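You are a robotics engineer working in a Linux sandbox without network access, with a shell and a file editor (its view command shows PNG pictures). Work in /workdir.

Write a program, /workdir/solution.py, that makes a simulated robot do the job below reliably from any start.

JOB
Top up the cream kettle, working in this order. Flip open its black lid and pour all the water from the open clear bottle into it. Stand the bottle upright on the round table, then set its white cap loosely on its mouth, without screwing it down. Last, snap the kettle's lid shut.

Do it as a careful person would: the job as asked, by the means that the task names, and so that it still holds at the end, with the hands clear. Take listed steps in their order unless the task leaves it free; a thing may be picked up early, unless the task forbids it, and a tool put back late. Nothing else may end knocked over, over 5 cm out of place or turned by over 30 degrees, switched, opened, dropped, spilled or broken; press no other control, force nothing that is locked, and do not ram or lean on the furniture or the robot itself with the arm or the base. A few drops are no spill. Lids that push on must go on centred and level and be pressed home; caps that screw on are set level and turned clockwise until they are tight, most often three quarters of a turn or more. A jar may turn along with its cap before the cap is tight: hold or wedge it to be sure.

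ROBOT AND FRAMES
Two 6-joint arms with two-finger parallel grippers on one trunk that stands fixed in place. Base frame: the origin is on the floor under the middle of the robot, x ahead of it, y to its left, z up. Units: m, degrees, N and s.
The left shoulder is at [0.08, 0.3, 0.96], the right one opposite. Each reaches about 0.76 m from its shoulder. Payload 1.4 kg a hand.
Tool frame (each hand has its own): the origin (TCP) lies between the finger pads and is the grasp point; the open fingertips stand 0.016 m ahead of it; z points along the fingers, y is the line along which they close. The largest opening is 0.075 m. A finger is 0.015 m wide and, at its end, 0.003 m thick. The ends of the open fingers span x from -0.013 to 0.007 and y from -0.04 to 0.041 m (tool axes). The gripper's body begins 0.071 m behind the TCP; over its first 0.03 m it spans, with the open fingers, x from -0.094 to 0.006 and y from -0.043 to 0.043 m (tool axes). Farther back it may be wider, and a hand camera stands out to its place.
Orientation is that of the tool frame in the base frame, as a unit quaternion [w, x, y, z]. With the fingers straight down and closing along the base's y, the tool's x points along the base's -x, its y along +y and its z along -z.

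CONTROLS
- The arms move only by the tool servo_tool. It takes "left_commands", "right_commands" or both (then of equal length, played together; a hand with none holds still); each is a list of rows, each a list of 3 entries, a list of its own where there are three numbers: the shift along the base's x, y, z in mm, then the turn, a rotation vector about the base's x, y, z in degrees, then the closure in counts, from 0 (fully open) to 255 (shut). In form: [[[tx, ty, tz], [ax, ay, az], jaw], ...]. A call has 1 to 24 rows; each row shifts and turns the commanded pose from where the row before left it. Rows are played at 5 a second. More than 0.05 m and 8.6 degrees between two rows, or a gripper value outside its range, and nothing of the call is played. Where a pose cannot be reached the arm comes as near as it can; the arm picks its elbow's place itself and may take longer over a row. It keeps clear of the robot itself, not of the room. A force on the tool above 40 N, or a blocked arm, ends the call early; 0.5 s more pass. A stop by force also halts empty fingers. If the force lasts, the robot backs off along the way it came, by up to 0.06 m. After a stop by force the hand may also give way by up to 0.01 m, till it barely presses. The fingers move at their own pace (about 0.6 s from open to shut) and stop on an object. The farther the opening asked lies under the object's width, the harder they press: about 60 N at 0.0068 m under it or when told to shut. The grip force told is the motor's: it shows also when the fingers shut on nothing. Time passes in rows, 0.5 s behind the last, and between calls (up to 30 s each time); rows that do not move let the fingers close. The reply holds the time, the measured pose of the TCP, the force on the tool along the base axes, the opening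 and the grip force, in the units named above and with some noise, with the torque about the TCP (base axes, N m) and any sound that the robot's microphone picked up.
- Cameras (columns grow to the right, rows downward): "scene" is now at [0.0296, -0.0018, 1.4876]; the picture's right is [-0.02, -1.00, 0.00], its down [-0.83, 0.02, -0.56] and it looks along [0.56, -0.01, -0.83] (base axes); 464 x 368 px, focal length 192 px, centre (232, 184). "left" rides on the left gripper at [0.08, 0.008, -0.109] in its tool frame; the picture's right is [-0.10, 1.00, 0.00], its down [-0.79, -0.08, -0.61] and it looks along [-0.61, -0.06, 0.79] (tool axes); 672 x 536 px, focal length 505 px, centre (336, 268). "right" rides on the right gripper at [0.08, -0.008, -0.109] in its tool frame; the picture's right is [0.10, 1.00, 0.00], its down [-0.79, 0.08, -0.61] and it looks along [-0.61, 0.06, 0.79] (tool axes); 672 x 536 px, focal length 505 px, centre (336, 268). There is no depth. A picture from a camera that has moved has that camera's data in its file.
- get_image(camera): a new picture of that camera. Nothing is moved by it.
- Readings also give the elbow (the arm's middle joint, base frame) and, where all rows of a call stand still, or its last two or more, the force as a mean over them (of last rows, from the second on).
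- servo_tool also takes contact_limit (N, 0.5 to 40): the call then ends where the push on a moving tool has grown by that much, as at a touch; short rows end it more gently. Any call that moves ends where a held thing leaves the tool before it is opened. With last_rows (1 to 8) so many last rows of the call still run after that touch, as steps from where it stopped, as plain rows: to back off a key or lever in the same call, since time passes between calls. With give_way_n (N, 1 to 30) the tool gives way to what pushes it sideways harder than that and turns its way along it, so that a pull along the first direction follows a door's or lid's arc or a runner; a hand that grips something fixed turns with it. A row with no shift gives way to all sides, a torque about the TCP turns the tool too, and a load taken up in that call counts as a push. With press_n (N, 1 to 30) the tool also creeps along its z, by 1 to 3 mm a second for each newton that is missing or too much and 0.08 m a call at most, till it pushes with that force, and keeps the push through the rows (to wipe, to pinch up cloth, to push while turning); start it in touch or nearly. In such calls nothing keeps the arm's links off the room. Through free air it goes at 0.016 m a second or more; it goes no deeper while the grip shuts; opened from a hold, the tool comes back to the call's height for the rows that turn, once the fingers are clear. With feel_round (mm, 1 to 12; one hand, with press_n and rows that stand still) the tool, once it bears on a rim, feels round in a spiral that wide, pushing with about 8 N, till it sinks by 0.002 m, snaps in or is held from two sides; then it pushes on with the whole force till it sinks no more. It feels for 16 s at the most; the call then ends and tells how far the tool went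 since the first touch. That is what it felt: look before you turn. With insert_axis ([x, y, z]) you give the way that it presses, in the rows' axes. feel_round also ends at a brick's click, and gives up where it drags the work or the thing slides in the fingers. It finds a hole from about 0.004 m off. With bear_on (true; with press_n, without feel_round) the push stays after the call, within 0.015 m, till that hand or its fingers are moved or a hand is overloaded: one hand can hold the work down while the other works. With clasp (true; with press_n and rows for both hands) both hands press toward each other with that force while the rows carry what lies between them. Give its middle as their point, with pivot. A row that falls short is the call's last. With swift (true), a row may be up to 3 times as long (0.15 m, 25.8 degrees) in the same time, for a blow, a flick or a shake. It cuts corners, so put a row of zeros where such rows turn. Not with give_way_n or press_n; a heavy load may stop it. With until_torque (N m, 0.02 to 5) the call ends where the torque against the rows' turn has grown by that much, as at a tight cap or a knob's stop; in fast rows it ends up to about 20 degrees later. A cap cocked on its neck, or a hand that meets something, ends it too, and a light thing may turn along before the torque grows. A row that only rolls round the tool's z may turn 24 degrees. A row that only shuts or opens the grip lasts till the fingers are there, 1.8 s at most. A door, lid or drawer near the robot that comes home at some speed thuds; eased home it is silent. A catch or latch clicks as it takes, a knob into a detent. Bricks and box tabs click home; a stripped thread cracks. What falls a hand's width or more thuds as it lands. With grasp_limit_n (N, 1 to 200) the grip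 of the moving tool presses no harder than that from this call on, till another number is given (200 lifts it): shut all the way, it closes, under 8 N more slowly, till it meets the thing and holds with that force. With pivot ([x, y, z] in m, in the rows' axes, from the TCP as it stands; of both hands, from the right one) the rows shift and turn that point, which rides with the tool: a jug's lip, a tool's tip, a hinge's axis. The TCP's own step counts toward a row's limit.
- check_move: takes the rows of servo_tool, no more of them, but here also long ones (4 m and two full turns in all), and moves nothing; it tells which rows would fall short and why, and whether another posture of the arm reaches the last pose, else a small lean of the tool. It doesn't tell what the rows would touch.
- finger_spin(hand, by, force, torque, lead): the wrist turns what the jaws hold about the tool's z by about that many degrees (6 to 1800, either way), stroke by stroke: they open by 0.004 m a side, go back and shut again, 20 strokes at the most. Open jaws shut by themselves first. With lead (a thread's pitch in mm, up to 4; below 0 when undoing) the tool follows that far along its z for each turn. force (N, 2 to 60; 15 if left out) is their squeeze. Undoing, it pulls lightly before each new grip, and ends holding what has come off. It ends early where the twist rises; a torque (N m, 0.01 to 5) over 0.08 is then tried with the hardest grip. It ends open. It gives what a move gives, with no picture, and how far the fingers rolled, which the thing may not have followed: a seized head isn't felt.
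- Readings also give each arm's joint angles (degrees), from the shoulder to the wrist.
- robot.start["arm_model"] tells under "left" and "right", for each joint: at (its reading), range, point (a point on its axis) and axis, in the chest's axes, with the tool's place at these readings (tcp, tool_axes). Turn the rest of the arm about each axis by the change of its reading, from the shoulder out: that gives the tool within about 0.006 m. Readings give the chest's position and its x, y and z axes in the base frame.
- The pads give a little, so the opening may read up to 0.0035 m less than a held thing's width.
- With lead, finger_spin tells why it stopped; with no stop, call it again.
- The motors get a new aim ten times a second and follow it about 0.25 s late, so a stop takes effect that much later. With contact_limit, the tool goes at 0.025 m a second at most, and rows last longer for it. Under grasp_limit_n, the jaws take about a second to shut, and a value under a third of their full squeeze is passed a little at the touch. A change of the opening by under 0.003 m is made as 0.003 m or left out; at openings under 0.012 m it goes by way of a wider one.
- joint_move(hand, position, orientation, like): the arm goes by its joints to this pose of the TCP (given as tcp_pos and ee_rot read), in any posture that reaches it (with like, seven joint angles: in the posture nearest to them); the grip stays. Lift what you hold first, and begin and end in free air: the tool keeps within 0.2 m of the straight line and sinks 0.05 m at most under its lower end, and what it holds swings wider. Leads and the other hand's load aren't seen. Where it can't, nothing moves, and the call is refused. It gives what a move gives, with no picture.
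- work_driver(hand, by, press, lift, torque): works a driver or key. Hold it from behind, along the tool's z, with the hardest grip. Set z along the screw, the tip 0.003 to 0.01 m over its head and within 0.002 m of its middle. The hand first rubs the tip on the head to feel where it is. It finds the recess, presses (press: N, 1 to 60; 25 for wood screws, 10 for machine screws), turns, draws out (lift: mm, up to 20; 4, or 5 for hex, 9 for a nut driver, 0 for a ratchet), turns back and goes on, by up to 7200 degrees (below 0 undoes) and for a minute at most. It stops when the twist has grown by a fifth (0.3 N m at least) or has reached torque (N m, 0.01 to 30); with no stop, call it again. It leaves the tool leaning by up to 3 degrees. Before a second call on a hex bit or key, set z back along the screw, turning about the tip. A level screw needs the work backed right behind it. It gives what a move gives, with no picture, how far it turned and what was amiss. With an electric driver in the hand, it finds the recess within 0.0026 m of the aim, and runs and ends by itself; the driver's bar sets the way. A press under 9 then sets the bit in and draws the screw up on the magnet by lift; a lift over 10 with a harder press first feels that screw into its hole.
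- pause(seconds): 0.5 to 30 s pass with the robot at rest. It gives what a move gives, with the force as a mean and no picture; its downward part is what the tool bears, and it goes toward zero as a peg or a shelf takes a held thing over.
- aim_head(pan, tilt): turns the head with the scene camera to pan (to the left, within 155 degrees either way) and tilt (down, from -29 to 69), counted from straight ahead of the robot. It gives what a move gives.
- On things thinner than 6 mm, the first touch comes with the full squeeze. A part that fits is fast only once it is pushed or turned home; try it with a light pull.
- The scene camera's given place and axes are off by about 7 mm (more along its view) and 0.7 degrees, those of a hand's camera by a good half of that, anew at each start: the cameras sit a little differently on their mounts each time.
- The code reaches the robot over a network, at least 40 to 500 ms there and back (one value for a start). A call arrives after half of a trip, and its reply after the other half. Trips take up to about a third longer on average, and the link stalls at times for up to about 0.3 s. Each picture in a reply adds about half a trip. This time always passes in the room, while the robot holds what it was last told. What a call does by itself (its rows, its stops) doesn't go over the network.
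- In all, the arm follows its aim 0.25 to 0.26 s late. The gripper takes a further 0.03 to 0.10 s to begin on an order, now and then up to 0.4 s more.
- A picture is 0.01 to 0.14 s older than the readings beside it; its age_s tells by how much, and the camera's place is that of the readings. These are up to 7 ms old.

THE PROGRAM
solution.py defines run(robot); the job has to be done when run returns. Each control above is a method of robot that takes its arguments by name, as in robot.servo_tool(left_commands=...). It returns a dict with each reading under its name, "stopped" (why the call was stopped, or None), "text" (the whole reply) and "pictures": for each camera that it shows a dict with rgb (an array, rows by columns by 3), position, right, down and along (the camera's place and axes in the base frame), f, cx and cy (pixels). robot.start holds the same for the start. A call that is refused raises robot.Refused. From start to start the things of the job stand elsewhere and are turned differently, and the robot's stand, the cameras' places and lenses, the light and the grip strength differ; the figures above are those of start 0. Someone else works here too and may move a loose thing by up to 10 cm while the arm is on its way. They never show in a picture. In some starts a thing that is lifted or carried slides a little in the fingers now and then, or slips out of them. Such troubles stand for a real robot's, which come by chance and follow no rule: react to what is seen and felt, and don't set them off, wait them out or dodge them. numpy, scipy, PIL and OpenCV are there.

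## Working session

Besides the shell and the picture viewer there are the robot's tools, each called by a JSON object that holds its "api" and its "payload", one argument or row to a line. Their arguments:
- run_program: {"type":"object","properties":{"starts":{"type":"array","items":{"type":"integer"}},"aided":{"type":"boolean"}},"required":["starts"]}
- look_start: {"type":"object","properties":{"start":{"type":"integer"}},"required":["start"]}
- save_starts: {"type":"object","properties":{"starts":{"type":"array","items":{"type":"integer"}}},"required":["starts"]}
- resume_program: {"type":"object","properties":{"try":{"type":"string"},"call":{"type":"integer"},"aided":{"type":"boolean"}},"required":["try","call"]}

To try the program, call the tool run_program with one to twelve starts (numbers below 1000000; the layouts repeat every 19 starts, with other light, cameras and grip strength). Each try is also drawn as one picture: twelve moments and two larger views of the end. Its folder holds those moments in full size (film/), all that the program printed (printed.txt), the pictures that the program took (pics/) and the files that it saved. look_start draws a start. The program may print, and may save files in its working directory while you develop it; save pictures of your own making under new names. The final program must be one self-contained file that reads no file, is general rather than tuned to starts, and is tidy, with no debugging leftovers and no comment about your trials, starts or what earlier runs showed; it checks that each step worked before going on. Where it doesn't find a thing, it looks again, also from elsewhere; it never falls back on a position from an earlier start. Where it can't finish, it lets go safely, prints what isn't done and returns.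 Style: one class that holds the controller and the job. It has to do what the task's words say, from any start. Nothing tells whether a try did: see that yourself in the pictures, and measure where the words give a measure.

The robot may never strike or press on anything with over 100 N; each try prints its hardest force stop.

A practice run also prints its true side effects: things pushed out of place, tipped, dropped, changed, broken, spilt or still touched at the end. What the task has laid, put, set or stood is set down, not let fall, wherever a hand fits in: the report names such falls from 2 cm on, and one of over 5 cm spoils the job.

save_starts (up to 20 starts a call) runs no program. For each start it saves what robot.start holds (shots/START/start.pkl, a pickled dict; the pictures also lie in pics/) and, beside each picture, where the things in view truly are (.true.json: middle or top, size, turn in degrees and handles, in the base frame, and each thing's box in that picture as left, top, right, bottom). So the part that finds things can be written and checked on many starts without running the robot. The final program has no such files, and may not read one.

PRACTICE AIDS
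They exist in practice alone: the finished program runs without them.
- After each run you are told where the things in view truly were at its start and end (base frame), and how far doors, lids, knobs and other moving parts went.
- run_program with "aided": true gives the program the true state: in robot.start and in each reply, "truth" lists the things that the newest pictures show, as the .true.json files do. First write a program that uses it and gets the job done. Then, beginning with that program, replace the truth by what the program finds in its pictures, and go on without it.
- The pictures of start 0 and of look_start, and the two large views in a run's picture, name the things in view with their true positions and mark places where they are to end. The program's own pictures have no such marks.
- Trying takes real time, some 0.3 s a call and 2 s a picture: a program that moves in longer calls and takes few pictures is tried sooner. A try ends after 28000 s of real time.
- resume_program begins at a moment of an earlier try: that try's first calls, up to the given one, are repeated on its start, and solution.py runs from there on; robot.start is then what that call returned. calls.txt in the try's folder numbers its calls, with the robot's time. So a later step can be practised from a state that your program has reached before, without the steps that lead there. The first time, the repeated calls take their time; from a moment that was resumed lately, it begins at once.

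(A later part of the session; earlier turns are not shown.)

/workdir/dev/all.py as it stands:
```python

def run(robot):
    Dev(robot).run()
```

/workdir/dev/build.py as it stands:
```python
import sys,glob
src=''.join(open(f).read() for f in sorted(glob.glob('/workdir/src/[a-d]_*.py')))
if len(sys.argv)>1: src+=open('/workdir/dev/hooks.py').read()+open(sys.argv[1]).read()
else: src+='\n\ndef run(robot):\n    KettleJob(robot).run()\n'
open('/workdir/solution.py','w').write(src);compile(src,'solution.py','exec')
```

{"api": "run_program", "payload": {
  "starts": [42,50,51,55,38,45,46,47,52,41]
}}

```text
start 42: the program ran to its end; ended at 573 s after 297 calls; force stops 1, the hardest at 40 N; side effects: spilled 268 ml or g; something was spilt; picture: runs/029_start42/film.png
truly, at the start (base frame, m): kettle lid middle [0.476, 0.113, 0.919], turned to -0.0 degrees (shut 0.0, open 82.0); berry squeeze bottle middle [0.462, -0.149, 0.807], turned -76.0 degrees; kettle middle [0.462, 0.088, 0.818], turned -118.0 degrees; second bistro table top top [0.53, -0.05, 0.72], turned 0.0 degrees; berry squeeze bottle cap middle [0.37, -0.204, 0.745], turned 0.0 degrees; kettle switch middle [0.366, 0.112, 0.742], turned to -0.0 degrees (shut 0.0, open 14.0)
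truly, at the end (base frame, m): kettle lid middle [0.476, 0.112, 0.919], turned to -0.0 degrees (shut 0.0, open 82.0); berry squeeze bottle middle [0.514, -0.093, 0.807], turned -89.0 degrees; kettle middle [0.462, 0.088, 0.818], turned -118.0 degrees; second bistro table top top [0.53, -0.05, 0.72], turned 0.0 degrees; berry squeeze bottle cap middle [0.514, -0.093, 0.911], turned 41.0 degrees
truly, parts that move: kettle lid turns from 0 (shut) to 82 (open) degrees: -0 at the start, -0 to 82 on the way, -0 at the end; kettle switch turns from 0 (shut) to 14 (open) degrees: -0 at the start, -0 to -0 on the way, 0 at the end
Trying to pour the water into the kettle: the bottle is not to be seen.
Trying to pour the water into the kettle: the bottle has been moved.
Trying to pour the water into the kettle: the bottle has been moved.
Trying to pour the water into the kettle: the bottle is not between the fingers.
Trying to pour the water into the kettle: the bottle is not between the fingers.
Trying to pour the water into the kettle: the left hand was stopped (stopped in row 1 (left hand): the force on the tool passed its limit at 40 N (the readings are from after the stop); the commanded pose is now the measured one).
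The kettle is topped up and shut, and the bottle stands on the table with its cap on.

start 50: the program ran to its end; ended at 333 s after 170 calls; force stops 0; side effects: none; picture: runs/029_start50/film.png
truly, at the start (base frame, m): kettle lid middle [0.602, 0.181, 0.919], turned to -0.0 degrees (shut 0.0, open 82.0); berry squeeze bottle middle [0.728, -0.192, 0.807], turned 76.0 degrees; kettle middle [0.625, 0.164, 0.818], turned -34.0 degrees; second bistro table top top [0.58, 0.0, 0.72], turned 0.0 degrees; berry squeeze bottle cap middle [0.526, -0.12, 0.745], turned 0.0 degrees; kettle switch middle [0.591, 0.071, 0.742], turned to -0.0 degrees (shut 0.0, open 14.0)
truly, at the end (base frame, m): kettle lid middle [0.603, 0.179, 0.919], turned to -0.0 degrees (shut 0.0, open 82.0); berry squeeze bottle middle [0.42, 0.043, 0.807], turned 101.0 degrees; kettle middle [0.627, 0.163, 0.818], turned -32.0 degrees; second bistro table top top [0.58, 0.0, 0.72], turned 0.0 degrees; berry squeeze bottle cap middle [0.42, 0.043, 0.911], turned 22.0 degrees
truly, parts that move: kettle lid turns from 0 (shut) to 82 (open) degrees: -0 at the start, -0 to 82 on the way, -0 at the end; kettle switch turns from 0 (shut) to 14 (open) degrees: -0 at the start, -0 to -0 on the way, 0 at the end
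The kettle is topped up and shut, and the bottle stands on the table with its cap on.

start 51: the program ran to its end; ended at 317 s after 163 calls; force stops 0; side effects: none; picture: runs/029_start51/film.png
truly, at the start (base frame, m): kettle lid middle [0.654, 0.029, 0.919], turned to -0.0 degrees (shut 0.0, open 82.0); berry squeeze bottle middle [0.415, -0.26, 0.807], turned 101.0 degrees; kettle middle [0.681, 0.037, 0.818], turned 16.0 degrees; second bistro table top top [0.53, -0.05, 0.72], turned 0.0 degrees; berry squeeze bottle cap middle [0.407, -0.17, 0.745], turned 0.0 degrees
truly, at the end (base frame, m): kettle lid middle [0.654, 0.027, 0.919], turned to -0.0 degrees (shut 0.0, open 82.0); berry squeeze bottle middle [0.427, 0.027, 0.807], turned 103.0 degrees; kettle middle [0.681, 0.035, 0.818], turned 17.0 degrees; second bistro table top top [0.53, -0.05, 0.72], turned 0.0 degrees; berry squeeze bottle cap middle [0.427, 0.027, 0.911], turned 20.0 degrees
truly, parts that move: kettle lid turns from 0 (shut) to 82 (open) degrees: -0 at the start, -0 to 82 on the way, -0 at the end; kettle switch turns from 0 (shut) to 14 (open) degrees: -0 at the start, -0 to -0 on the way, 0 at the end
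The kettle is topped up and shut, and the bottle stands on the table with its cap on.

start 55: the program ran to its end; ended at 301 s after 163 calls; force stops 0; side effects: none; picture: runs/029_start55/film.png
truly, at the start (base frame, m): kettle lid middle [0.554, 0.084, 0.919], turned to -0.0 degrees (shut 0.0, open 82.0); berry squeeze bottle middle [0.721, -0.138, 0.807], turned 152.0 degrees; kettle middle [0.555, 0.056, 0.818], turned -86.0 degrees; second bistro table top top [0.53, 0.0, 0.72], turned 0.0 degrees; berry squeeze bottle cap middle [0.496, -0.12, 0.745], turned 0.0 degrees; kettle switch middle [0.46, 0.026, 0.742], turned to -0.0 degrees (shut 0.0, open 14.0)
truly, at the end (base frame, m): kettle lid middle [0.555, 0.082, 0.919], turned to -0.0 degrees (shut 0.0, open 82.0); berry squeeze bottle middle [0.37, 0.078, 0.807], turned -140.0 degrees; kettle middle [0.555, 0.054, 0.818], turned -88.0 degrees; second bistro table top top [0.53, 0.0, 0.72], turned 0.0 degrees; berry squeeze bottle cap middle [0.37, 0.078, 0.911], turned 29.0 degrees
truly, parts that move: kettle lid turns from 0 (shut) to 82 (open) degrees: -0 at the start, -0 to 82 on the way, -0 at the end; kettle switch turns from 0 (shut) to 14 (open) degrees: -0 at the start, -0 to -0 on the way, 0 at the end
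The kettle is topped up and shut, and the bottle stands on the table with its cap on.

start 38: the program ran to its end; ended at 499 s after 267 calls; force stops 0; side effects: none; picture: runs/029_start38/film.png
truly, at the start (base frame, m): kettle lid middle [0.533, 0.156, 0.919], turned to -0.0 degrees (shut 0.0, open 82.0); berry squeeze bottle middle [0.57, -0.023, 0.807], turned -56.0 degrees; kettle middle [0.56, 0.148, 0.818], turned -14.0 degrees; second bistro table top top [0.58, -0.05, 0.72], turned 0.0 degrees; berry squeeze bottle cap middle [0.42, -0.086, 0.745], turned 0.0 degrees; kettle switch middle [0.56, 0.049, 0.742], turned to -0.0 degrees (shut 0.0, open 14.0)
truly, at the end (base frame, m): kettle lid middle [0.533, 0.156, 0.919], turned to -0.0 degrees (shut 0.0, open 82.0); berry squeeze bottle middle [0.56, -0.189, 0.807], turned -51.0 degrees; kettle middle [0.56, 0.148, 0.818], turned -14.0 degrees; second bistro table top top [0.58, -0.05, 0.72], turned 0.0 degrees; berry squeeze bottle cap middle [0.56, -0.189, 0.911], turned -14.0 degrees
truly, parts that move: kettle lid turns from 0 (shut) to 82 (open) degrees: -0 at the start, -0 to 82 on the way, -0 at the end; kettle switch turns from 0 (shut) to 14 (open) degrees: -0 at the start, -0 to -0 on the way, 0 at the end
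Trying to pour the water into the kettle: the bottle has not been tipped far enough.
Trying to pour the water into the kettle: the left hand cannot pour from this grasp.
The kettle is topped up and shut, and the bottle stands on the table with its cap on.

start 45: the program ran to its end; ended at 346 s after 174 calls; force stops 0; side effects: none; picture: runs/029_start45/film.png
truly, at the start (base frame, m): kettle lid middle [0.494, 0.057, 0.919], turned to -0.0 degrees (shut 0.0, open 82.0); berry squeeze bottle middle [0.609, -0.19, 0.807], turned 104.0 degrees; kettle middle [0.521, 0.065, 0.818], turned 16.0 degrees; second bistro table top top [0.63, 0.0, 0.72], turned 0.0 degrees; berry squeeze bottle cap middle [0.47, -0.162, 0.745], turned 0.0 degrees; kettle switch middle [0.571, -0.021, 0.742], turned to -0.0 degrees (shut 0.0, open 14.0)
truly, at the end (base frame, m): kettle lid middle [0.494, 0.057, 0.919], turned to -0.0 degrees (shut 0.0, open 82.0); berry squeeze bottle middle [0.621, -0.165, 0.807], turned 82.0 degrees; kettle middle [0.521, 0.065, 0.818], turned 16.0 degrees; berry squeeze bottle cap middle [0.621, -0.165, 0.911], turned -5.0 degrees
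truly, parts that move: kettle lid turns from 0 (shut) to 82 (open) degrees: -0 at the start, -0 to 82 on the way, -0 at the end; kettle switch turns from 0 (shut) to 14 (open) degrees: -0 at the start, -0 to -0 on the way, 0 at the end
The kettle is topped up and shut, and the bottle stands on the table with its cap on.

start 46: the program ran to its end; ended at 553 s after 303 calls; force stops 0; side effects: berry squeeze tipped; spilled 33 ml or g; something was spilt; picture: runs/029_start46/film.png
truly, at the start (base frame, m): kettle lid middle [0.685, 0.154, 0.919], turned to -0.0 degrees (shut 0.0, open 82.0); berry squeeze bottle middle [0.528, 0.024, 0.807], turned 24.0 degrees; kettle middle [0.684, 0.126, 0.818], turned -92.0 degrees; second bistro table top top [0.53, 0.05, 0.72], turned 0.0 degrees; berry squeeze bottle cap middle [0.475, -0.07, 0.745], turned 0.0 degrees; kettle switch middle [0.586, 0.106, 0.742], turned to -0.0 degrees (shut 0.0, open 14.0)
truly, at the end (base frame, m): kettle lid middle [0.683, 0.104, 0.976], turned to 81.8 degrees (shut 0.0, open 82.0); berry squeeze bottle middle [0.608, -0.082, 0.75], turned 34.0 degrees; kettle middle [0.684, 0.126, 0.818], turned -92.0 degrees; second bistro table top top [0.53, 0.05, 0.72], turned 0.0 degrees; berry squeeze bottle cap middle [0.454, -0.022, 0.745], turned -18.0 degrees
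truly, parts that move: kettle lid turns from 0 (shut) to 82 (open) degrees: -0 at the start, -0 to 82 on the way, 81.8 at the end; kettle switch turns from 0 (shut) to 14 (open) degrees: -0 at the start, -0 to -0 on the way, 0 at the end
Trying to stand the bottle on the table: the bottle is not to be seen.
Trying to stand the bottle on the table: the bottle is not to be seen.
Trying to set the cap on the bottle: the cap is out of reach.
Trying to set the cap on the bottle: the cap and the bottle are not both in view.
Trying to set the cap on the bottle: the cap and the bottle are not both in view.
Trying to set the cap on the bottle: the bottle's mouth is out of reach.
Trying to set the cap on the bottle: the cap and the bottle are not both in view.
Trying to set the cap on the bottle: the cap and the bottle are not both in view.
Trying to set the cap on the bottle: the bottle's mouth is out of reach.
Trying to set the cap on the bottle: the cap and the bottle are not both in view.
Not done: set the cap on the bottle; shut the kettle's lid.

start 47: the program ran to its end; ended at 320 s after 159 calls; force stops 0; side effects: none; picture: runs/029_start47/film.png
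truly, at the start (base frame, m): kettle lid middle [0.485, 0.113, 0.919], turned to -0.0 degrees (shut 0.0, open 82.0); berry squeeze bottle middle [0.584, -0.083, 0.807], turned 163.0 degrees; kettle middle [0.503, 0.134, 0.818], turned 50.0 degrees; second bistro table top top [0.58, 0.0, 0.72], turned 0.0 degrees; berry squeeze bottle cap middle [0.381, -0.12, 0.745], turned 0.0 degrees
truly, at the end (base frame, m): kettle lid middle [0.485, 0.113, 0.919], turned to -0.0 degrees (shut 0.0, open 82.0); berry squeeze bottle middle [0.562, -0.164, 0.807], turned 152.0 degrees; kettle middle [0.503, 0.134, 0.818], turned 50.0 degrees; second bistro table top top [0.58, 0.0, 0.72], turned 0.0 degrees; berry squeeze bottle cap middle [0.562, -0.164, 0.911], turned -13.0 degrees
truly, parts that move: kettle lid turns from 0 (shut) to 82 (open) degrees: -0 at the start, -0 to 82 on the way, -0 at the end; kettle switch turns from 0 (shut) to 14 (open) degrees: -0 at the start, -0 to -0 on the way, 0 at the end
The kettle is topped up and shut, and the bottle stands on the table with its cap on.

start 52: the program ran to its end; ended at 402 s after 195 calls; force stops 0; side effects: none; picture: runs/029_start52/film.png
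truly, at the start (base frame, m): kettle lid middle [0.539, 0.119, 0.919], turned to -0.0 degrees (shut 0.0, open 82.0); berry squeeze bottle middle [0.454, -0.062, 0.807], turned 125.0 degrees; kettle middle [0.518, 0.138, 0.818], turned 139.0 degrees; second bistro table top top [0.53, 0.0, 0.72], turned 0.0 degrees; berry squeeze bottle cap middle [0.37, -0.075, 0.745], turned 0.0 degrees; kettle switch middle [0.563, 0.226, 0.742], turned to -0.0 degrees (shut 0.0, open 14.0)
truly, at the end (base frame, m): kettle lid middle [0.539, 0.12, 0.919], turned to -0.0 degrees (shut 0.0, open 82.0); berry squeeze bottle middle [0.548, -0.134, 0.807], turned 87.0 degrees; kettle middle [0.518, 0.138, 0.818], turned 139.0 degrees; second bistro table top top [0.53, 0.0, 0.72], turned 0.0 degrees; berry squeeze bottle cap middle [0.548, -0.134, 0.911], turned -17.0 degrees; kettle switch middle [0.564, 0.227, 0.742], turned to 0.0 degrees (shut 0.0, open 14.0)
truly, parts that move: kettle lid turns from 0 (shut) to 82 (open) degrees: -0 at the start, -0 to 82 on the way, -0 at the end; kettle switch turns from 0 (shut) to 14 (open) degrees: -0 at the start, -0 to -0 on the way, 0 at the end
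Trying to pour the water into the kettle: the bottle has slid in the fingers.
The kettle is topped up and shut, and the bottle stands on the table with its cap on.

start 41: the program ran to its end; ended at 299 s after 158 calls; force stops 0; side effects: none; picture: runs/029_start41/film.png
truly, at the start (base frame, m): kettle lid middle [0.676, 0.083, 0.919], turned to -0.0 degrees (shut 0.0, open 82.0); berry squeeze bottle middle [0.714, -0.067, 0.807], turned -17.0 degrees; kettle middle [0.671, 0.111, 0.818], turned 101.0 degrees; second bistro table top top [0.58, 0.0, 0.72], turned 0.0 degrees; berry squeeze bottle cap middle [0.572, -0.12, 0.745], turned 0.0 degrees; kettle switch middle [0.761, 0.153, 0.742], turned to -0.0 degrees (shut 0.0, open 14.0)
truly, at the end (base frame, m): kettle lid middle [0.676, 0.086, 0.919], turned to -0.0 degrees (shut 0.0, open 82.0); berry squeeze bottle middle [0.48, 0.018, 0.807], turned 19.0 degrees; kettle middle [0.67, 0.113, 0.818], turned 104.0 degrees; berry squeeze bottle cap middle [0.48, 0.018, 0.911], turned 17.0 degrees
truly, parts that move: kettle lid turns from 0 (shut) to 82 (open) degrees: -0 at the start, -0 to 82 on the way, -0 at the end; kettle switch turns from 0 (shut) to 14 (open) degrees: -0 at the start, -0 to -0 on the way, 0 at the end
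The kettle is topped up and shut, and the bottle stands on the table with its cap on.
```

View /workdir/runs/029_start42/film.png

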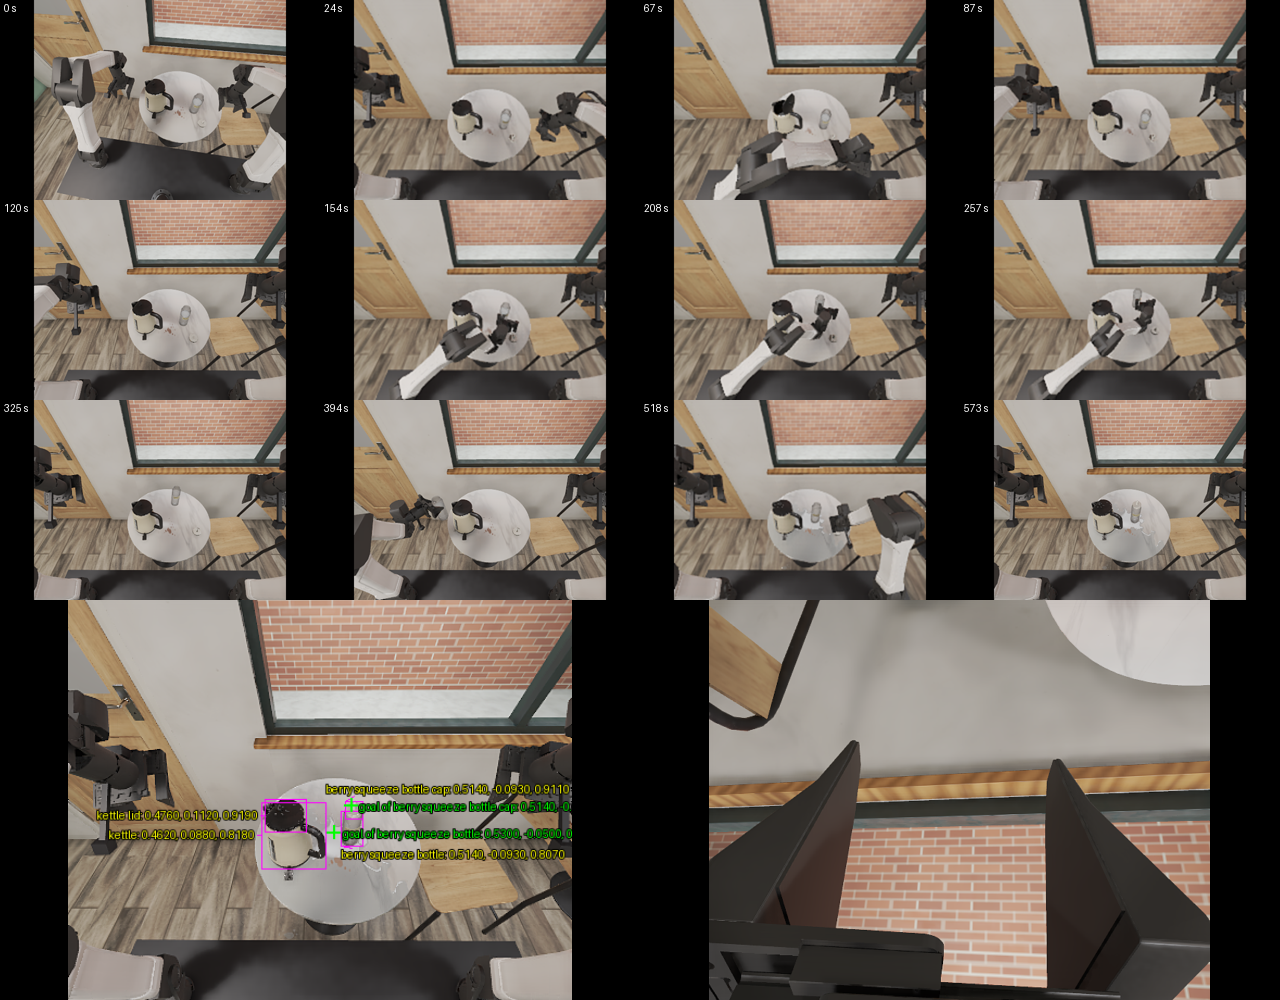

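View /workdir/runs/029_start46/film.png

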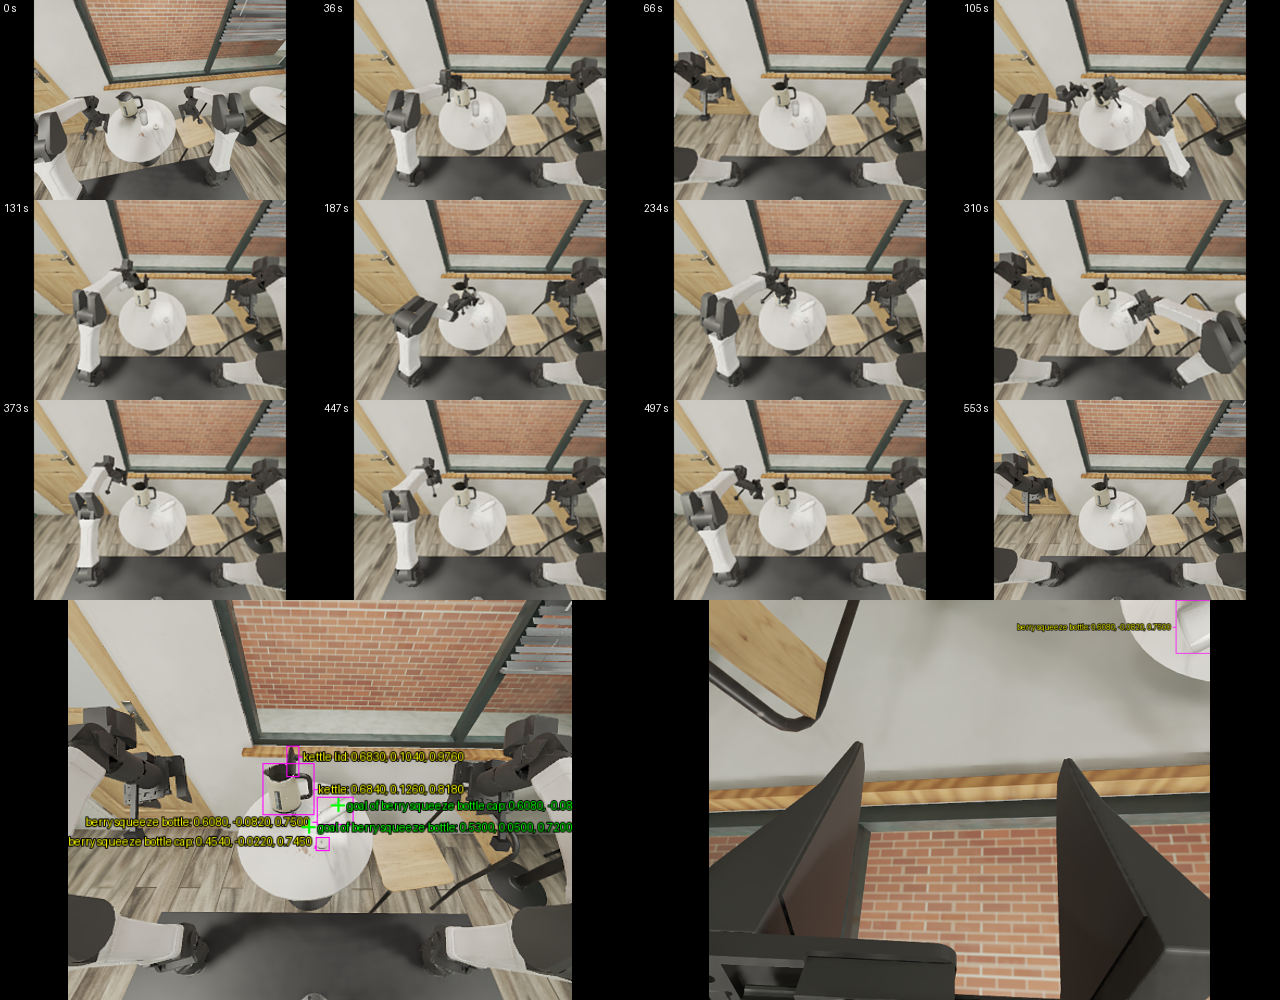

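```bash
cd /workdir; cp -r src src_029; ls runs/029_start42 runs/029_start42/pics | head -40; head -c 3000 runs/029_start42/calls.txt; cat dev/mos.py
```

```text
runs/029_start42:
calls.txt
film
film.png
pics
printed.txt
solution.py

runs/029_start42/pics:
000_left.json
000_left.png
000_right.json
000_right.png
000_scene.json
000_scene.png
001_left.json
001_left.png
004_right.json
004_right.png
009_scene.json
009_scene.png
011_left.json
011_left.png
015_right.json
015_right.png
018_right.json
018_right.png
022_left.json
022_left.png
024_left.json
024_left.png
028_left.json
028_left.png
039_left.json
039_left.png
043_left.json
043_left.png
045_left.json
045_left.png
047_left.json
1 0.3 s get_image
2 2.1 s servo_tool
3 3.9 s servo_tool
4 4.0 s get_image
5 5.8 s servo_tool
6 7.5 s servo_tool
7 8.7 s aim_head
8 8.8 s get_image
9 13.7 s servo_tool
10 13.7 s get_image
11 18.8 s servo_tool
12 21.6 s servo_tool
13 21.6 s get_image
14 24.2 s servo_tool
15 24.3 s get_image
16 28.1 s servo_tool
17 30.7 s servo_tool
18 30.8 s get_image
19 34.2 s servo_tool
20 34.3 s get_image
21 37.1 s servo_tool
22 38.3 s servo_tool
23 38.4 s get_image
24 41.0 s servo_tool
25 45.4 s servo_tool
26 51.3 s servo_tool
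27 52.5 s servo_tool
28 54.5 s servo_tool
29 55.7 s servo_tool
30 58.4 s servo_tool
31 58.5 s get_image
32 60.5 s servo_tool
33 66.5 s servo_tool
34 66.6 s get_image
35 67.6 s servo_tool
36 67.7 s get_image
37 68.7 s servo_tool
38 68.8 s get_image
39 70.5 s pause
40 71.5 s servo_tool
41 72.3 s servo_tool
42 73.3 s servo_tool
43 78.4 s servo_tool
44 78.5 s get_image
45 82.4 s servo_tool
46 82.5 s get_image
47 86.9 s servo_tool
48 89.7 s servo_tool
49 89.8 s get_image
50 91.8 s servo_tool
51 91.9 s get_image
52 95.3 s servo_tool
53 101.0 s servo_tool
54 101.1 s get_image
55 104.3 s servo_tool
56 104.3 s get_image
57 106.6 s servo_tool
58 108.2 s servo_tool
59 108.2 s get_image
60 110.5 s pause
61 111.4 s servo_tool
62 113.0 s servo_tool
63 114.0 s servo_tool
64 119.5 s servo_tool
65 119.5 s get_image
66 123.2 s servo_tool
67 123.3 s get_image
68 127.8 s servo_tool
69 130.2 s servo_tool
70 130.3 s get_image
71 132.8 s servo_tool
72 132.9 s get_image
73 136.8 s servo_tool
74 143.9 s servo_tool
75 144.0 s get_image
76 147.4 s servo_tool
77 147.5 s get_image
78 149.9 s servo_tool
79 151.5 s servo_tool
80 151.5 s get_image
81 153.7 s pause
82 154.7 s servo_tool
83 156.5 s servo_tool
84 157.5 s servo_tool
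85 162.9 s servo_tool
86 163.0 s get_image
87 166.9 s servo_tool
88 167.0 s get_image
89 171.3 s servo_tool
90 173.8 s servo_tool
91 173.8 s get_image
92 176.1 s servo_tool
93 176.1 s get_image
94 179.6 s servo_tool
95 186.8 s servo_tool
96 186.9 s get_image
97 190.3 s servo_tool
98 190.4 s get_image
99 192.8 s servo_tool
100 194.6 s servo_tool
101 194.6 s get_image
102 197.7 s servo_tool
103 198.9 s servo_tool
104 200.1 s servo_tool
105 201.2 s servo_tool
106 205.2 s servo_tool
107 206.8 s pause
108 208.2 s servo_tool
109 210.2 s servo_tool
110 211.2 s servo_tool
111 216.9 s servo_tool
112 216.9 s get_image
113 221.3 s servo_tool
114 221.4 s get_image
115 225.9 s servo_tool
116 228.5 s servo_tool
117 228.6 s get_image
118 230.9 s servo_tool
119 231.0 s get_image
120 234.5 s servo_tool
121 243.2 s servo_tool
122 245.0 s servo_tool
123 245.1 s get_image
124 248.1 s servo_tool
125 248.2 s get_image
126 250.3 s servo_tool
127 252.1 s servo_tool
128 252.2 s get_image
129 254.7 s servo_tool
130 255.9 s servo_tool
131 257.1 s servo_tool
132 258.3 s servo_tool
133 262.1 s servo_tool
134 263.6 s pause
135 265.2 s servo_tool
136 267.2 s servo_tool
137 268.2 s servo_tool
138 273.9 s servo_tool
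139 274.0 s get_image
140 278.5 s servo_tool
141 278.6 s get_iimport sys,glob
from PIL import Image,ImageDraw
def mosaic(files,out,cols=3,scale=1.0,flip=True):
    w,h=int(672*scale),int(536*scale);rows=(len(files)+cols-1)//cols
    W=Image.new('RGB',(cols*w,rows*h))
    for i,f in enumerate(files):
        im=Image.open(f).convert('RGB')
        if flip and 'scene' not in f and 'film' not in f: im=im.rotate(180)
        im=im.resize((w,h),Image.BICUBIC);ImageDraw.Draw(im).text((4,4),f.split('/')[-1] if len(set(x.split('/')[1] for x in files))==1 else f.split('/')[1]+' '+f.split('/')[-1],fill=(255,0,0))
        W.paste(im,((i%cols)*w,(i//cols)*h))
    W.save(out)
if __name__=='__main__':
    mosaic(sys.argv[4:],sys.argv[1],int(sys.argv[2]),float(sys.argv[3]))
```

```bash
cd /workdir; python3 dev/build.py dev/all.py; python3 dev/mos.py /tmp/a.png 4 0.55 $(ls runs/029_start42/pics/*.png | sed -n '12,31p')
```

```text
(no output)
```

{"api": "run_program", "payload": {
  "starts": [42,46,38],
  "aided": true
}}

```text
start 42: the program ran to its end; ended at 306 s after 160 calls; force stops 0; side effects: none; picture: runs/030_start42/film.png
truly, at the start (base frame, m): kettle lid middle [0.476, 0.113, 0.919], turned to -0.0 degrees (shut 0.0, open 82.0); berry squeeze bottle middle [0.462, -0.149, 0.807], turned -76.0 degrees; kettle middle [0.462, 0.088, 0.818], turned -118.0 degrees; second bistro table top top [0.53, -0.05, 0.72], turned 0.0 degrees; berry squeeze bottle cap middle [0.37, -0.204, 0.745], turned 0.0 degrees; kettle switch middle [0.366, 0.112, 0.742], turned to -0.0 degrees (shut 0.0, open 14.0)
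truly, at the end (base frame, m): kettle lid middle [0.476, 0.112, 0.919], turned to -0.0 degrees (shut 0.0, open 82.0); berry squeeze bottle middle [0.513, -0.125, 0.807], turned -56.0 degrees; kettle middle [0.462, 0.088, 0.818], turned -118.0 degrees; second bistro table top top [0.53, -0.05, 0.72], turned 0.0 degrees; berry squeeze bottle cap middle [0.513, -0.125, 0.911], turned 4.0 degrees; kettle switch middle [0.366, 0.111, 0.742], turned to 0.0 degrees (shut 0.0, open 14.0)
truly, parts that move: kettle lid turns from 0 (shut) to 82 (open) degrees: -0 at the start, -0 to 82 on the way, -0 at the end; kettle switch turns from 0 (shut) to 14 (open) degrees: -0 at the start, -0 to -0 on the way, 0 at the end
The kettle is topped up and shut, and the bottle stands on the table with its cap on.

start 46: the program ran to its end; ended at 297 s after 161 calls; force stops 0; side effects: none; picture: runs/030_start46/film.png
truly, at the start (base frame, m): kettle lid middle [0.685, 0.154, 0.919], turned to -0.0 degrees (shut 0.0, open 82.0); berry squeeze bottle middle [0.528, 0.024, 0.807], turned 24.0 degrees; kettle middle [0.684, 0.126, 0.818], turned -92.0 degrees; second bistro table top top [0.53, 0.05, 0.72], turned 0.0 degrees; berry squeeze bottle cap middle [0.475, -0.07, 0.745], turned 0.0 degrees; kettle switch middle [0.586, 0.106, 0.742], turned to -0.0 degrees (shut 0.0, open 14.0)
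truly, at the end (base frame, m): kettle lid middle [0.685, 0.154, 0.919], turned to -0.0 degrees (shut 0.0, open 82.0); berry squeeze bottle middle [0.604, -0.116, 0.807], turned 43.0 degrees; kettle middle [0.684, 0.126, 0.818], turned -92.0 degrees; second bistro table top top [0.53, 0.05, 0.72], turned 0.0 degrees; berry squeeze bottle cap middle [0.604, -0.116, 0.911], turned -10.0 degrees
truly, parts that move: kettle lid turns from 0 (shut) to 82 (open) degrees: -0 at the start, -0 to 82 on the way, -0 at the end; kettle switch turns from 0 (shut) to 14 (open) degrees: -0 at the start, -0 to -0 on the way, 0 at the end
The kettle is topped up and shut, and the bottle stands on the table with its cap on.

start 38: the program ran to its end; ended at 403 s after 217 calls; force stops 0; side effects: none; picture: runs/030_start38/film.png
truly, at the start (base frame, m): kettle lid middle [0.533, 0.156, 0.919], turned to -0.0 degrees (shut 0.0, open 82.0); berry squeeze bottle middle [0.57, -0.023, 0.807], turned -56.0 degrees; kettle middle [0.56, 0.148, 0.818], turned -14.0 degrees; second bistro table top top [0.58, -0.05, 0.72], turned 0.0 degrees; berry squeeze bottle cap middle [0.42, -0.086, 0.745], turned 0.0 degrees; kettle switch middle [0.56, 0.049, 0.742], turned to -0.0 degrees (shut 0.0, open 14.0)
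truly, at the end (base frame, m): kettle lid middle [0.533, 0.156, 0.919], turned to -0.0 degrees (shut 0.0, open 82.0); berry squeeze bottle middle [0.565, -0.129, 0.807], turned -62.0 degrees; kettle middle [0.56, 0.148, 0.818], turned -14.0 degrees; second bistro table top top [0.58, -0.05, 0.72], turned 0.0 degrees; berry squeeze bottle cap middle [0.565, -0.129, 0.911], turned -7.0 degrees
truly, parts that move: kettle lid turns from 0 (shut) to 82 (open) degrees: -0 at the start, -0 to 82 on the way, -0 at the end; kettle switch turns from 0 (shut) to 14 (open) degrees: -0 at the start, -0 to -0 on the way, 0 at the end
Trying to pour the water into the kettle: the bottle has not been tipped far enough.
The kettle is topped up and shut, and the bottle stands on the table with its cap on.
```

View /tmp/a.png

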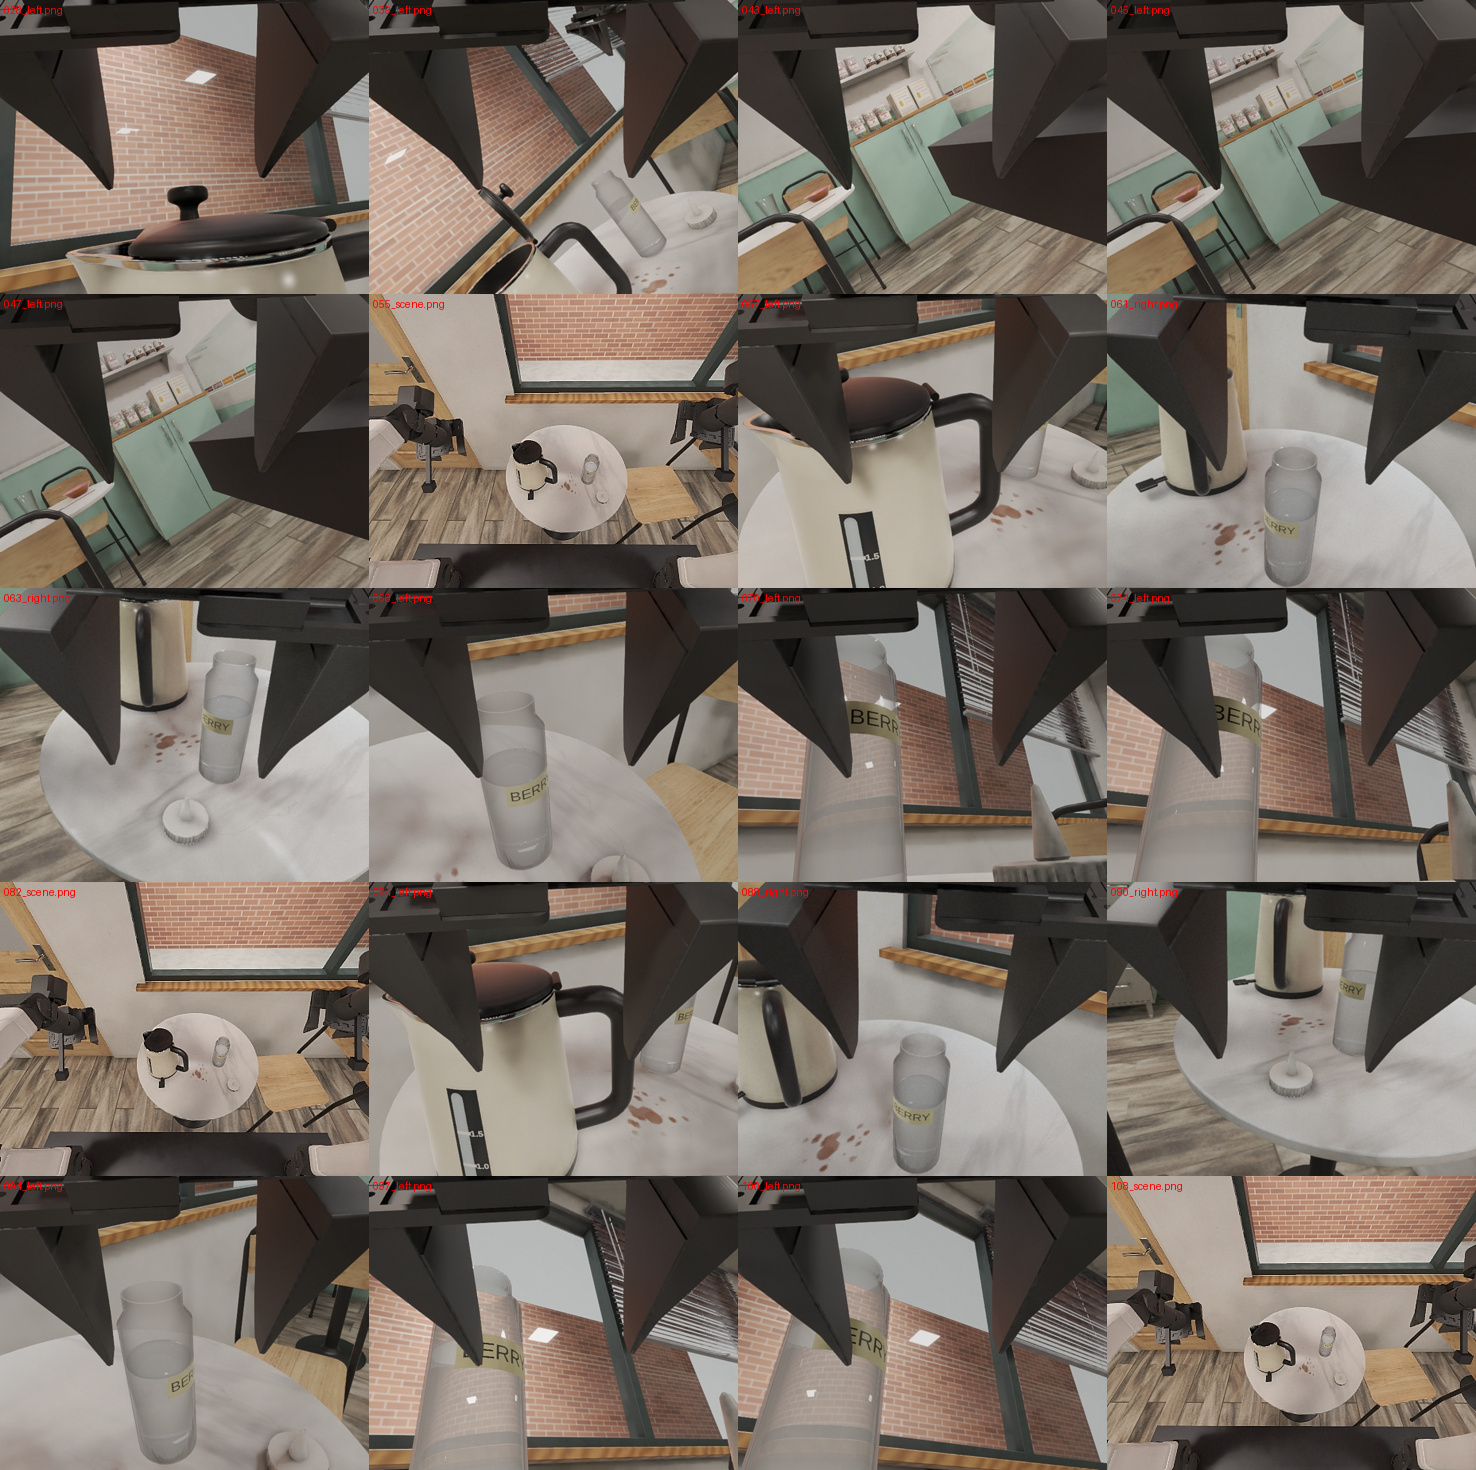

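```bash
cd /workdir; for f in 028 039 043 045 047; do cat runs/029_start42/pics/${f}_left.json | tr -d ' \n'; echo; done; sed -n '/>> open_lid/,/<< open_lid/p' runs/030_start42/trace.txt | cut -c1-260; ls runs/029_start42/film
```

```text
{"position":[0.3392,0.2088,0.9423],"right":[0.5056,0.8559,0.1095],"down":[-0.2877,0.0476,0.9566],"along":[0.8134,-0.5151,0.2702],"f":505.2,"cx":336.0,"cy":268.0,"age_s":0.085}
{"position":[0.1004,0.2513,1.0211],"right":[0.5774,0.5887,0.5658],"down":[-0.408,-0.3922,0.8245],"along":[0.7072,-0.7069,0.0137],"f":505.2,"cx":336.0,"cy":268.0,"age_s":0.114}
{"position":[0.2489,-0.1477,0.9126],"right":[0.8266,-0.27,0.4939],"down":[-0.4878,0.094,0.8679],"along":[-0.2807,-0.9583,-0.054],"f":505.2,"cx":336.0,"cy":268.0,"age_s":0.111}
{"position":[0.2489,-0.1477,0.9128],"right":[0.8266,-0.2695,0.4941],"down":[-0.488,0.0942,0.8677],"along":[-0.2804,-0.9584,-0.0537],"f":505.2,"cx":336.0,"cy":268.0,"age_s":0.103}
{"position":[0.2498,-0.1484,0.913],"right":[0.8225,-0.2785,0.4961],"down":[-0.4886,0.1009,0.8667],"along":[-0.2913,-0.9551,-0.0531],"f":505.2,"cx":336.0,"cy":268.0,"age_s":0.096}
>> open_lid
   plan [('left', np.float64(2.99), array([-20.,   3., 133., -20.,  -8.,   4.]), array([-57.,  25., 132., -65.,  55.,  89.]))] 0.1s
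#16 t26.7 servo_tool right n13 p[ 0.371 -0.376  1.091] F[-0.1  1.1 -2.3] T[-0.04 -0.01  0.05] w0.075 g0.1   
#17 t29.3 servo_tool left n10 p[0.359 0.213 0.989] F[ 3.3 -0.9  2.8] T[-0.01  0.07  0.08] w0.075 g0.1   
#18 pic left
   look left ('kettle', 0.13) table:0.85 bottle:0.74 cap:0.63 kettle:0.68 lid:0.65 | jump left 1.2/0.3 | err kettle[-8. -4.  0.] bottle[-8. -4.  0.] cap[-8. -3.  0.] lid 0.0 -0.0
#19 t32.6 servo_tool left n8 p[0.42  0.158 0.988] F[ 2.9 -0.7  2.7] T[ 0.09  0.1  -0.03] w0.075 g0.0   
#20 pic left
   look left ('kettle',) kettle:0.95 lid:0.71 | jump left 4.3/1.1 table 1.7/0.0 kettle 1.7/0.0 bottle 1.7/0.0 cap 1.8/0.0 lid 1.7/0.0 | err kettle[-9. -3.  0.] bottle[-9. -2.  0.] cap[-9. -1.  0.] lid 0.0 -0.0
#21 t35.2 servo_tool left n6 p[0.446 0.143 0.972] F[-3.5  1.5 -0.1] T[ 0.03  0.05 -0.03] w0.075 g0.1   
   off before [ 4.212  0.337 -3.105  0.175  0.505 -0.018] base [-3.892  2.544 -2.424]
#22 t36.4 servo_tool left n3 p[0.45  0.14  0.977] F[-3.9  3.3 -1.6] T[-0.04 -0.01 -0.04] w0.075 g0.0   
   off after [-2.223  0.593  0.139 -0.008 -0.573  0.166] base [ 1.248 -0.015  1.937]
#23 pic left
   look left ('kettle',) lid:0.70 | jump | err kettle[-9. -3.  0.] bottle[-9. -2.  0.] cap[-9. -1.  0.] lid 0.0 -0.0
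#24 t39.1 servo_tool left n6 p[0.472 0.126 0.961] F[-3.6  1.8  0.3] T[ 0.07  0.03 -0.06] w0.075 g0.1   
   off before [ 0.405 -0.412 -0.357  0.066 -0.105  0.104] base [-0.636 -0.118 -0.207]
   off after [ 0.405 -0.412 -0.357  0.066 -0.105  0.104] base [-0.636 -0.118 -0.207]
#25 t43.5 servo_tool left n2 p[0.474 0.125 0.963] F[ 0.6  1.2 -0.2] T[-0.01  0.04 -0.01] w0.023 g16.7   
#26 t49.4 servo_tool left n24 p[0.418 0.047 1.008] F[-1.   4.7  0.1] T[-0.12 -0.01 -0.08] w0.0228 g16.4   
#27 t50.6 servo_tool left n2 p[0.417 0.044 1.008] F[-0.6  1.4  0.3] T[-0.06 -0.02  0.05] w0.0498 g0.0   
#28 t52.6 servo_tool left n7 p[0.352 0.029 1.002] F[ 1.6 -3.  -2.7] T[ 0.01  0.02 -0.06] w0.0498 g0.0   
#29 t53.8 servo_tool left n2 p[0.351 0.029 1.002] F[ 1.7 -2.9 -1.5] T[ 0.    0.   -0.06] w0.0748 g0.0   
>> lid_is_open left
#30 t57.7 servo_tool left n16 p[0.346 0.178 1.031] F[-4.9  1.7 -4.8] T[ 0.04 -0.11 -0.03] w0.0748 g0.0   
#31 pic left
   look left ('kettle', 0.13) table:0.83 bottle:0.74 kettle:0.77 lid:0.70 | jump left 1.6/0.6 | err kettle[-10.  -2.   0.] bottle[-9. -2.  0.] cap[-9. -1.  0.] lid 82.0 82.0
<< lid_is_open True 8.0s
<< open_lid  68.8s
00_0s.png
01_24s.png
02_67s.png
03_87s.png
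04_120s.png
05_154s.png
06_208s.png
07_257s.png
08_325s.png
09_394s.png
10_518s.png
11_573s.png
```

```bash
cd /workdir; cat > solution.py <<'EOF'
def run(robot):
    print(robot.start["text"][:1800])
EOF
```

```text
(no output)
```

{"api": "resume_program", "payload": {
  "try": "029_start42",
  "call": 28
}}

```text
start 42: the program ran to its end; ended at 54 s after 0 calls; force stops 0; side effects: none; picture: runs/031_start42/film.png
truly, at the start (base frame, m): kettle lid middle [0.476, 0.113, 0.919], turned to -0.0 degrees (shut 0.0, open 82.0); berry squeeze bottle middle [0.462, -0.149, 0.807], turned -76.0 degrees; kettle middle [0.462, 0.088, 0.818], turned -118.0 degrees; second bistro table top top [0.53, -0.05, 0.72], turned 0.0 degrees; berry squeeze bottle cap middle [0.37, -0.204, 0.745], turned 0.0 degrees; kettle switch middle [0.366, 0.112, 0.742], turned to -0.0 degrees (shut 0.0, open 14.0)
truly, at the end (base frame, m): kettle lid middle [0.453, 0.068, 0.976], turned to 82.0 degrees (shut 0.0, open 82.0); berry squeeze bottle middle [0.462, -0.149, 0.807], turned -76.0 degrees; kettle middle [0.463, 0.088, 0.818], turned -118.0 degrees; second bistro table top top [0.53, -0.05, 0.72], turned 0.0 degrees; berry squeeze bottle cap middle [0.37, -0.204, 0.745], turned 0.0 degrees; kettle switch middle [0.366, 0.111, 0.742], turned to 0.0 degrees (shut 0.0, open 14.0)
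truly, parts that move: kettle lid turns from 0 (shut) to 82 (open) degrees: -0 at the start, -0 to 82 on the way, 82 at the end; kettle switch turns from 0 (shut) to 14 (open) degrees: -0 at the start, -0 to -0 on the way, 0 at the end
clock: 54.5
left_tcp_pos: [0.352, 0.0286, 1.0022]
left_ee_rot: [0.52, 0.492, 0.506, 0.481]
left_ft_force: [2.4, -3.5, -2.5]
left_ft_torque: [0.06, 0.03, -0.05]
left_width: 0.0498
left_grip_force: 0.0
left_joint angles: [68.2, 20.5, 0.0, 137.1, -68.0, 156.8, -87.2]
left_elbow: [0.102, 0.1961, 1.2072]
right_tcp_pos: [0.372, -0.3752, 1.0925]
right_ee_rot: [0.254, 0.128, 0.958, -0.029]
right_ft_force: [-1.2, 0.5, -2.9]
right_ft_torque: [0.0, 0.0, 0.02]
right_width: 0.075
right_grip_force: 0.0
right_joint angles: [-13.6, -2.5, 0.0, 83.0, 69.9, 90.2, 1.5]
right_elbow: [0.0681, -0.302, 1.224]
left joints allow a turn about the tool's z of: [30.0, -200.0]
chest position: [-0.0, 0.0, 0.96]
chest axes: [[1.0, 0.0, 0.0], [0.0, 1.0, 0.0], [0.0, 0.0, 1.0]]
head pan, tilt: [0.0, 50.1]
```

{"api": "resume_program", "payload": {
  "try": "029_start42",
  "call": 30
}}

```text
start 42: the program ran to its end; ended at 58 s after 0 calls; force stops 0; side effects: none; picture: runs/032_start42/film.png
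truly, at the start (base frame, m): kettle lid middle [0.476, 0.113, 0.919], turned to -0.0 degrees (shut 0.0, open 82.0); berry squeeze bottle middle [0.462, -0.149, 0.807], turned -76.0 degrees; kettle middle [0.462, 0.088, 0.818], turned -118.0 degrees; second bistro table top top [0.53, -0.05, 0.72], turned 0.0 degrees; berry squeeze bottle cap middle [0.37, -0.204, 0.745], turned 0.0 degrees; kettle switch middle [0.366, 0.112, 0.742], turned to -0.0 degrees (shut 0.0, open 14.0)
truly, at the end (base frame, m): kettle lid middle [0.453, 0.068, 0.976], turned to 82.0 degrees (shut 0.0, open 82.0); berry squeeze bottle middle [0.462, -0.149, 0.807], turned -76.0 degrees; kettle middle [0.463, 0.088, 0.818], turned -118.0 degrees; second bistro table top top [0.53, -0.05, 0.72], turned 0.0 degrees; berry squeeze bottle cap middle [0.37, -0.204, 0.745], turned 0.0 degrees; kettle switch middle [0.366, 0.111, 0.742], turned to 0.0 degrees (shut 0.0, open 14.0)
truly, parts that move: kettle lid turns from 0 (shut) to 82 (open) degrees: -0 at the start, -0 to 82 on the way, 82 at the end; kettle switch turns from 0 (shut) to 14 (open) degrees: -0 at the start, -0 to -0 on the way, 0 at the end
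clock: 58.4
left_tcp_pos: [0.1974, 0.1566, 1.0209]
left_ee_rot: [0.5, 0.41, 0.761, 0.058]
left_ft_force: [-0.9, -1.8, 1.1]
left_ft_torque: [-0.04, -0.03, 0.08]
left_width: 0.0748
left_grip_force: 0.0
left_joint angles: [85.2, -46.7, 0.0, 138.6, 50.0, 141.1, 9.9]
left_elbow: [0.045, 0.4721, 1.1412]
left hand out of reach, approached as far as the arm can: row 10 (row 10: the arm would meet the robot's body; short by 0.03 m and 5.0 degrees)
right_tcp_pos: [0.372, -0.3753, 1.0926]
right_ee_rot: [0.254, 0.128, 0.958, -0.029]
right_ft_force: [-1.1, 0.5, -2.8]
right_ft_torque: [0.0, 0.0, 0.02]
right_width: 0.075
right_grip_force: 0.0
right_joint angles: [-13.6, -2.5, 0.0, 83.0, 69.9, 90.2, 1.5]
right_elbow: [0.0681, -0.302, 1.224]
left joints allow a turn about the tool's z of: [150.0, 0.0]
chest position: [-0.0, 0.0, 0.96]
chest axes: [[1.0, 0.0, 0.0], [0.0, 1.0, 0.0], [0.0, 0.0, 1.0]]
head pan, tilt: [0.0, 50.1]
```

{"api": "resume_program", "payload": {
  "try": "029_start42",
  "call": 33
}}

```text
start 42: the program ran to its end; ended at 67 s after 0 calls; force stops 0; side effects: none; picture: runs/033_start42/film.png
truly, at the start (base frame, m): kettle lid middle [0.476, 0.113, 0.919], turned to -0.0 degrees (shut 0.0, open 82.0); berry squeeze bottle middle [0.462, -0.149, 0.807], turned -76.0 degrees; kettle middle [0.462, 0.088, 0.818], turned -118.0 degrees; second bistro table top top [0.53, -0.05, 0.72], turned 0.0 degrees; berry squeeze bottle cap middle [0.37, -0.204, 0.745], turned 0.0 degrees; kettle switch middle [0.366, 0.112, 0.742], turned to -0.0 degrees (shut 0.0, open 14.0)
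truly, at the end (base frame, m): kettle lid middle [0.453, 0.068, 0.976], turned to 82.0 degrees (shut 0.0, open 82.0); berry squeeze bottle middle [0.462, -0.149, 0.807], turned -76.0 degrees; kettle middle [0.463, 0.088, 0.818], turned -118.0 degrees; second bistro table top top [0.53, -0.05, 0.72], turned 0.0 degrees; berry squeeze bottle cap middle [0.37, -0.204, 0.745], turned 0.0 degrees; kettle switch middle [0.366, 0.111, 0.742], turned to 0.0 degrees (shut 0.0, open 14.0)
truly, parts that move: kettle lid turns from 0 (shut) to 82 (open) degrees: -0 at the start, -0 to 82 on the way, 82 at the end; kettle switch turns from 0 (shut) to 14 (open) degrees: -0 at the start, -0 to -0 on the way, 0 at the end
clock: 66.5
left_tcp_pos: [0.2118, -0.2775, 0.9028]
left_ee_rot: [0.413, 0.753, 0.469, -0.207]
left_ft_force: [-2.7, 8.9, -1.0]
left_ft_torque: [-0.05, -0.02, 0.11]
left_width: 0.0748
left_grip_force: 0.0
left_joint angles: [75.7, 38.8, 0.0, 86.7, -0.2, 82.6, -36.7]
left_elbow: [0.106, 0.1201, 1.1662]
right_tcp_pos: [0.3721, -0.3754, 1.0928]
right_ee_rot: [0.255, 0.128, 0.958, -0.029]
right_ft_force: [-0.8, 0.3, -2.5]
right_ft_torque: [0.0, 0.0, 0.02]
right_width: 0.075
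right_grip_force: 0.0
right_joint angles: [-13.7, -2.5, 0.0, 82.9, 69.9, 90.3, 1.5]
right_elbow: [0.0681, -0.302, 1.224]
left joints allow a turn about the tool's z of: [0.0, -160.0]
chest position: [-0.0, 0.0, 0.96]
chest axes: [[1.0, 0.0, 0.0], [0.0, 1.0, 0.0], [0.0, 0.0, 1.0]]
head pan, tilt: [0.0, 50.1]
```

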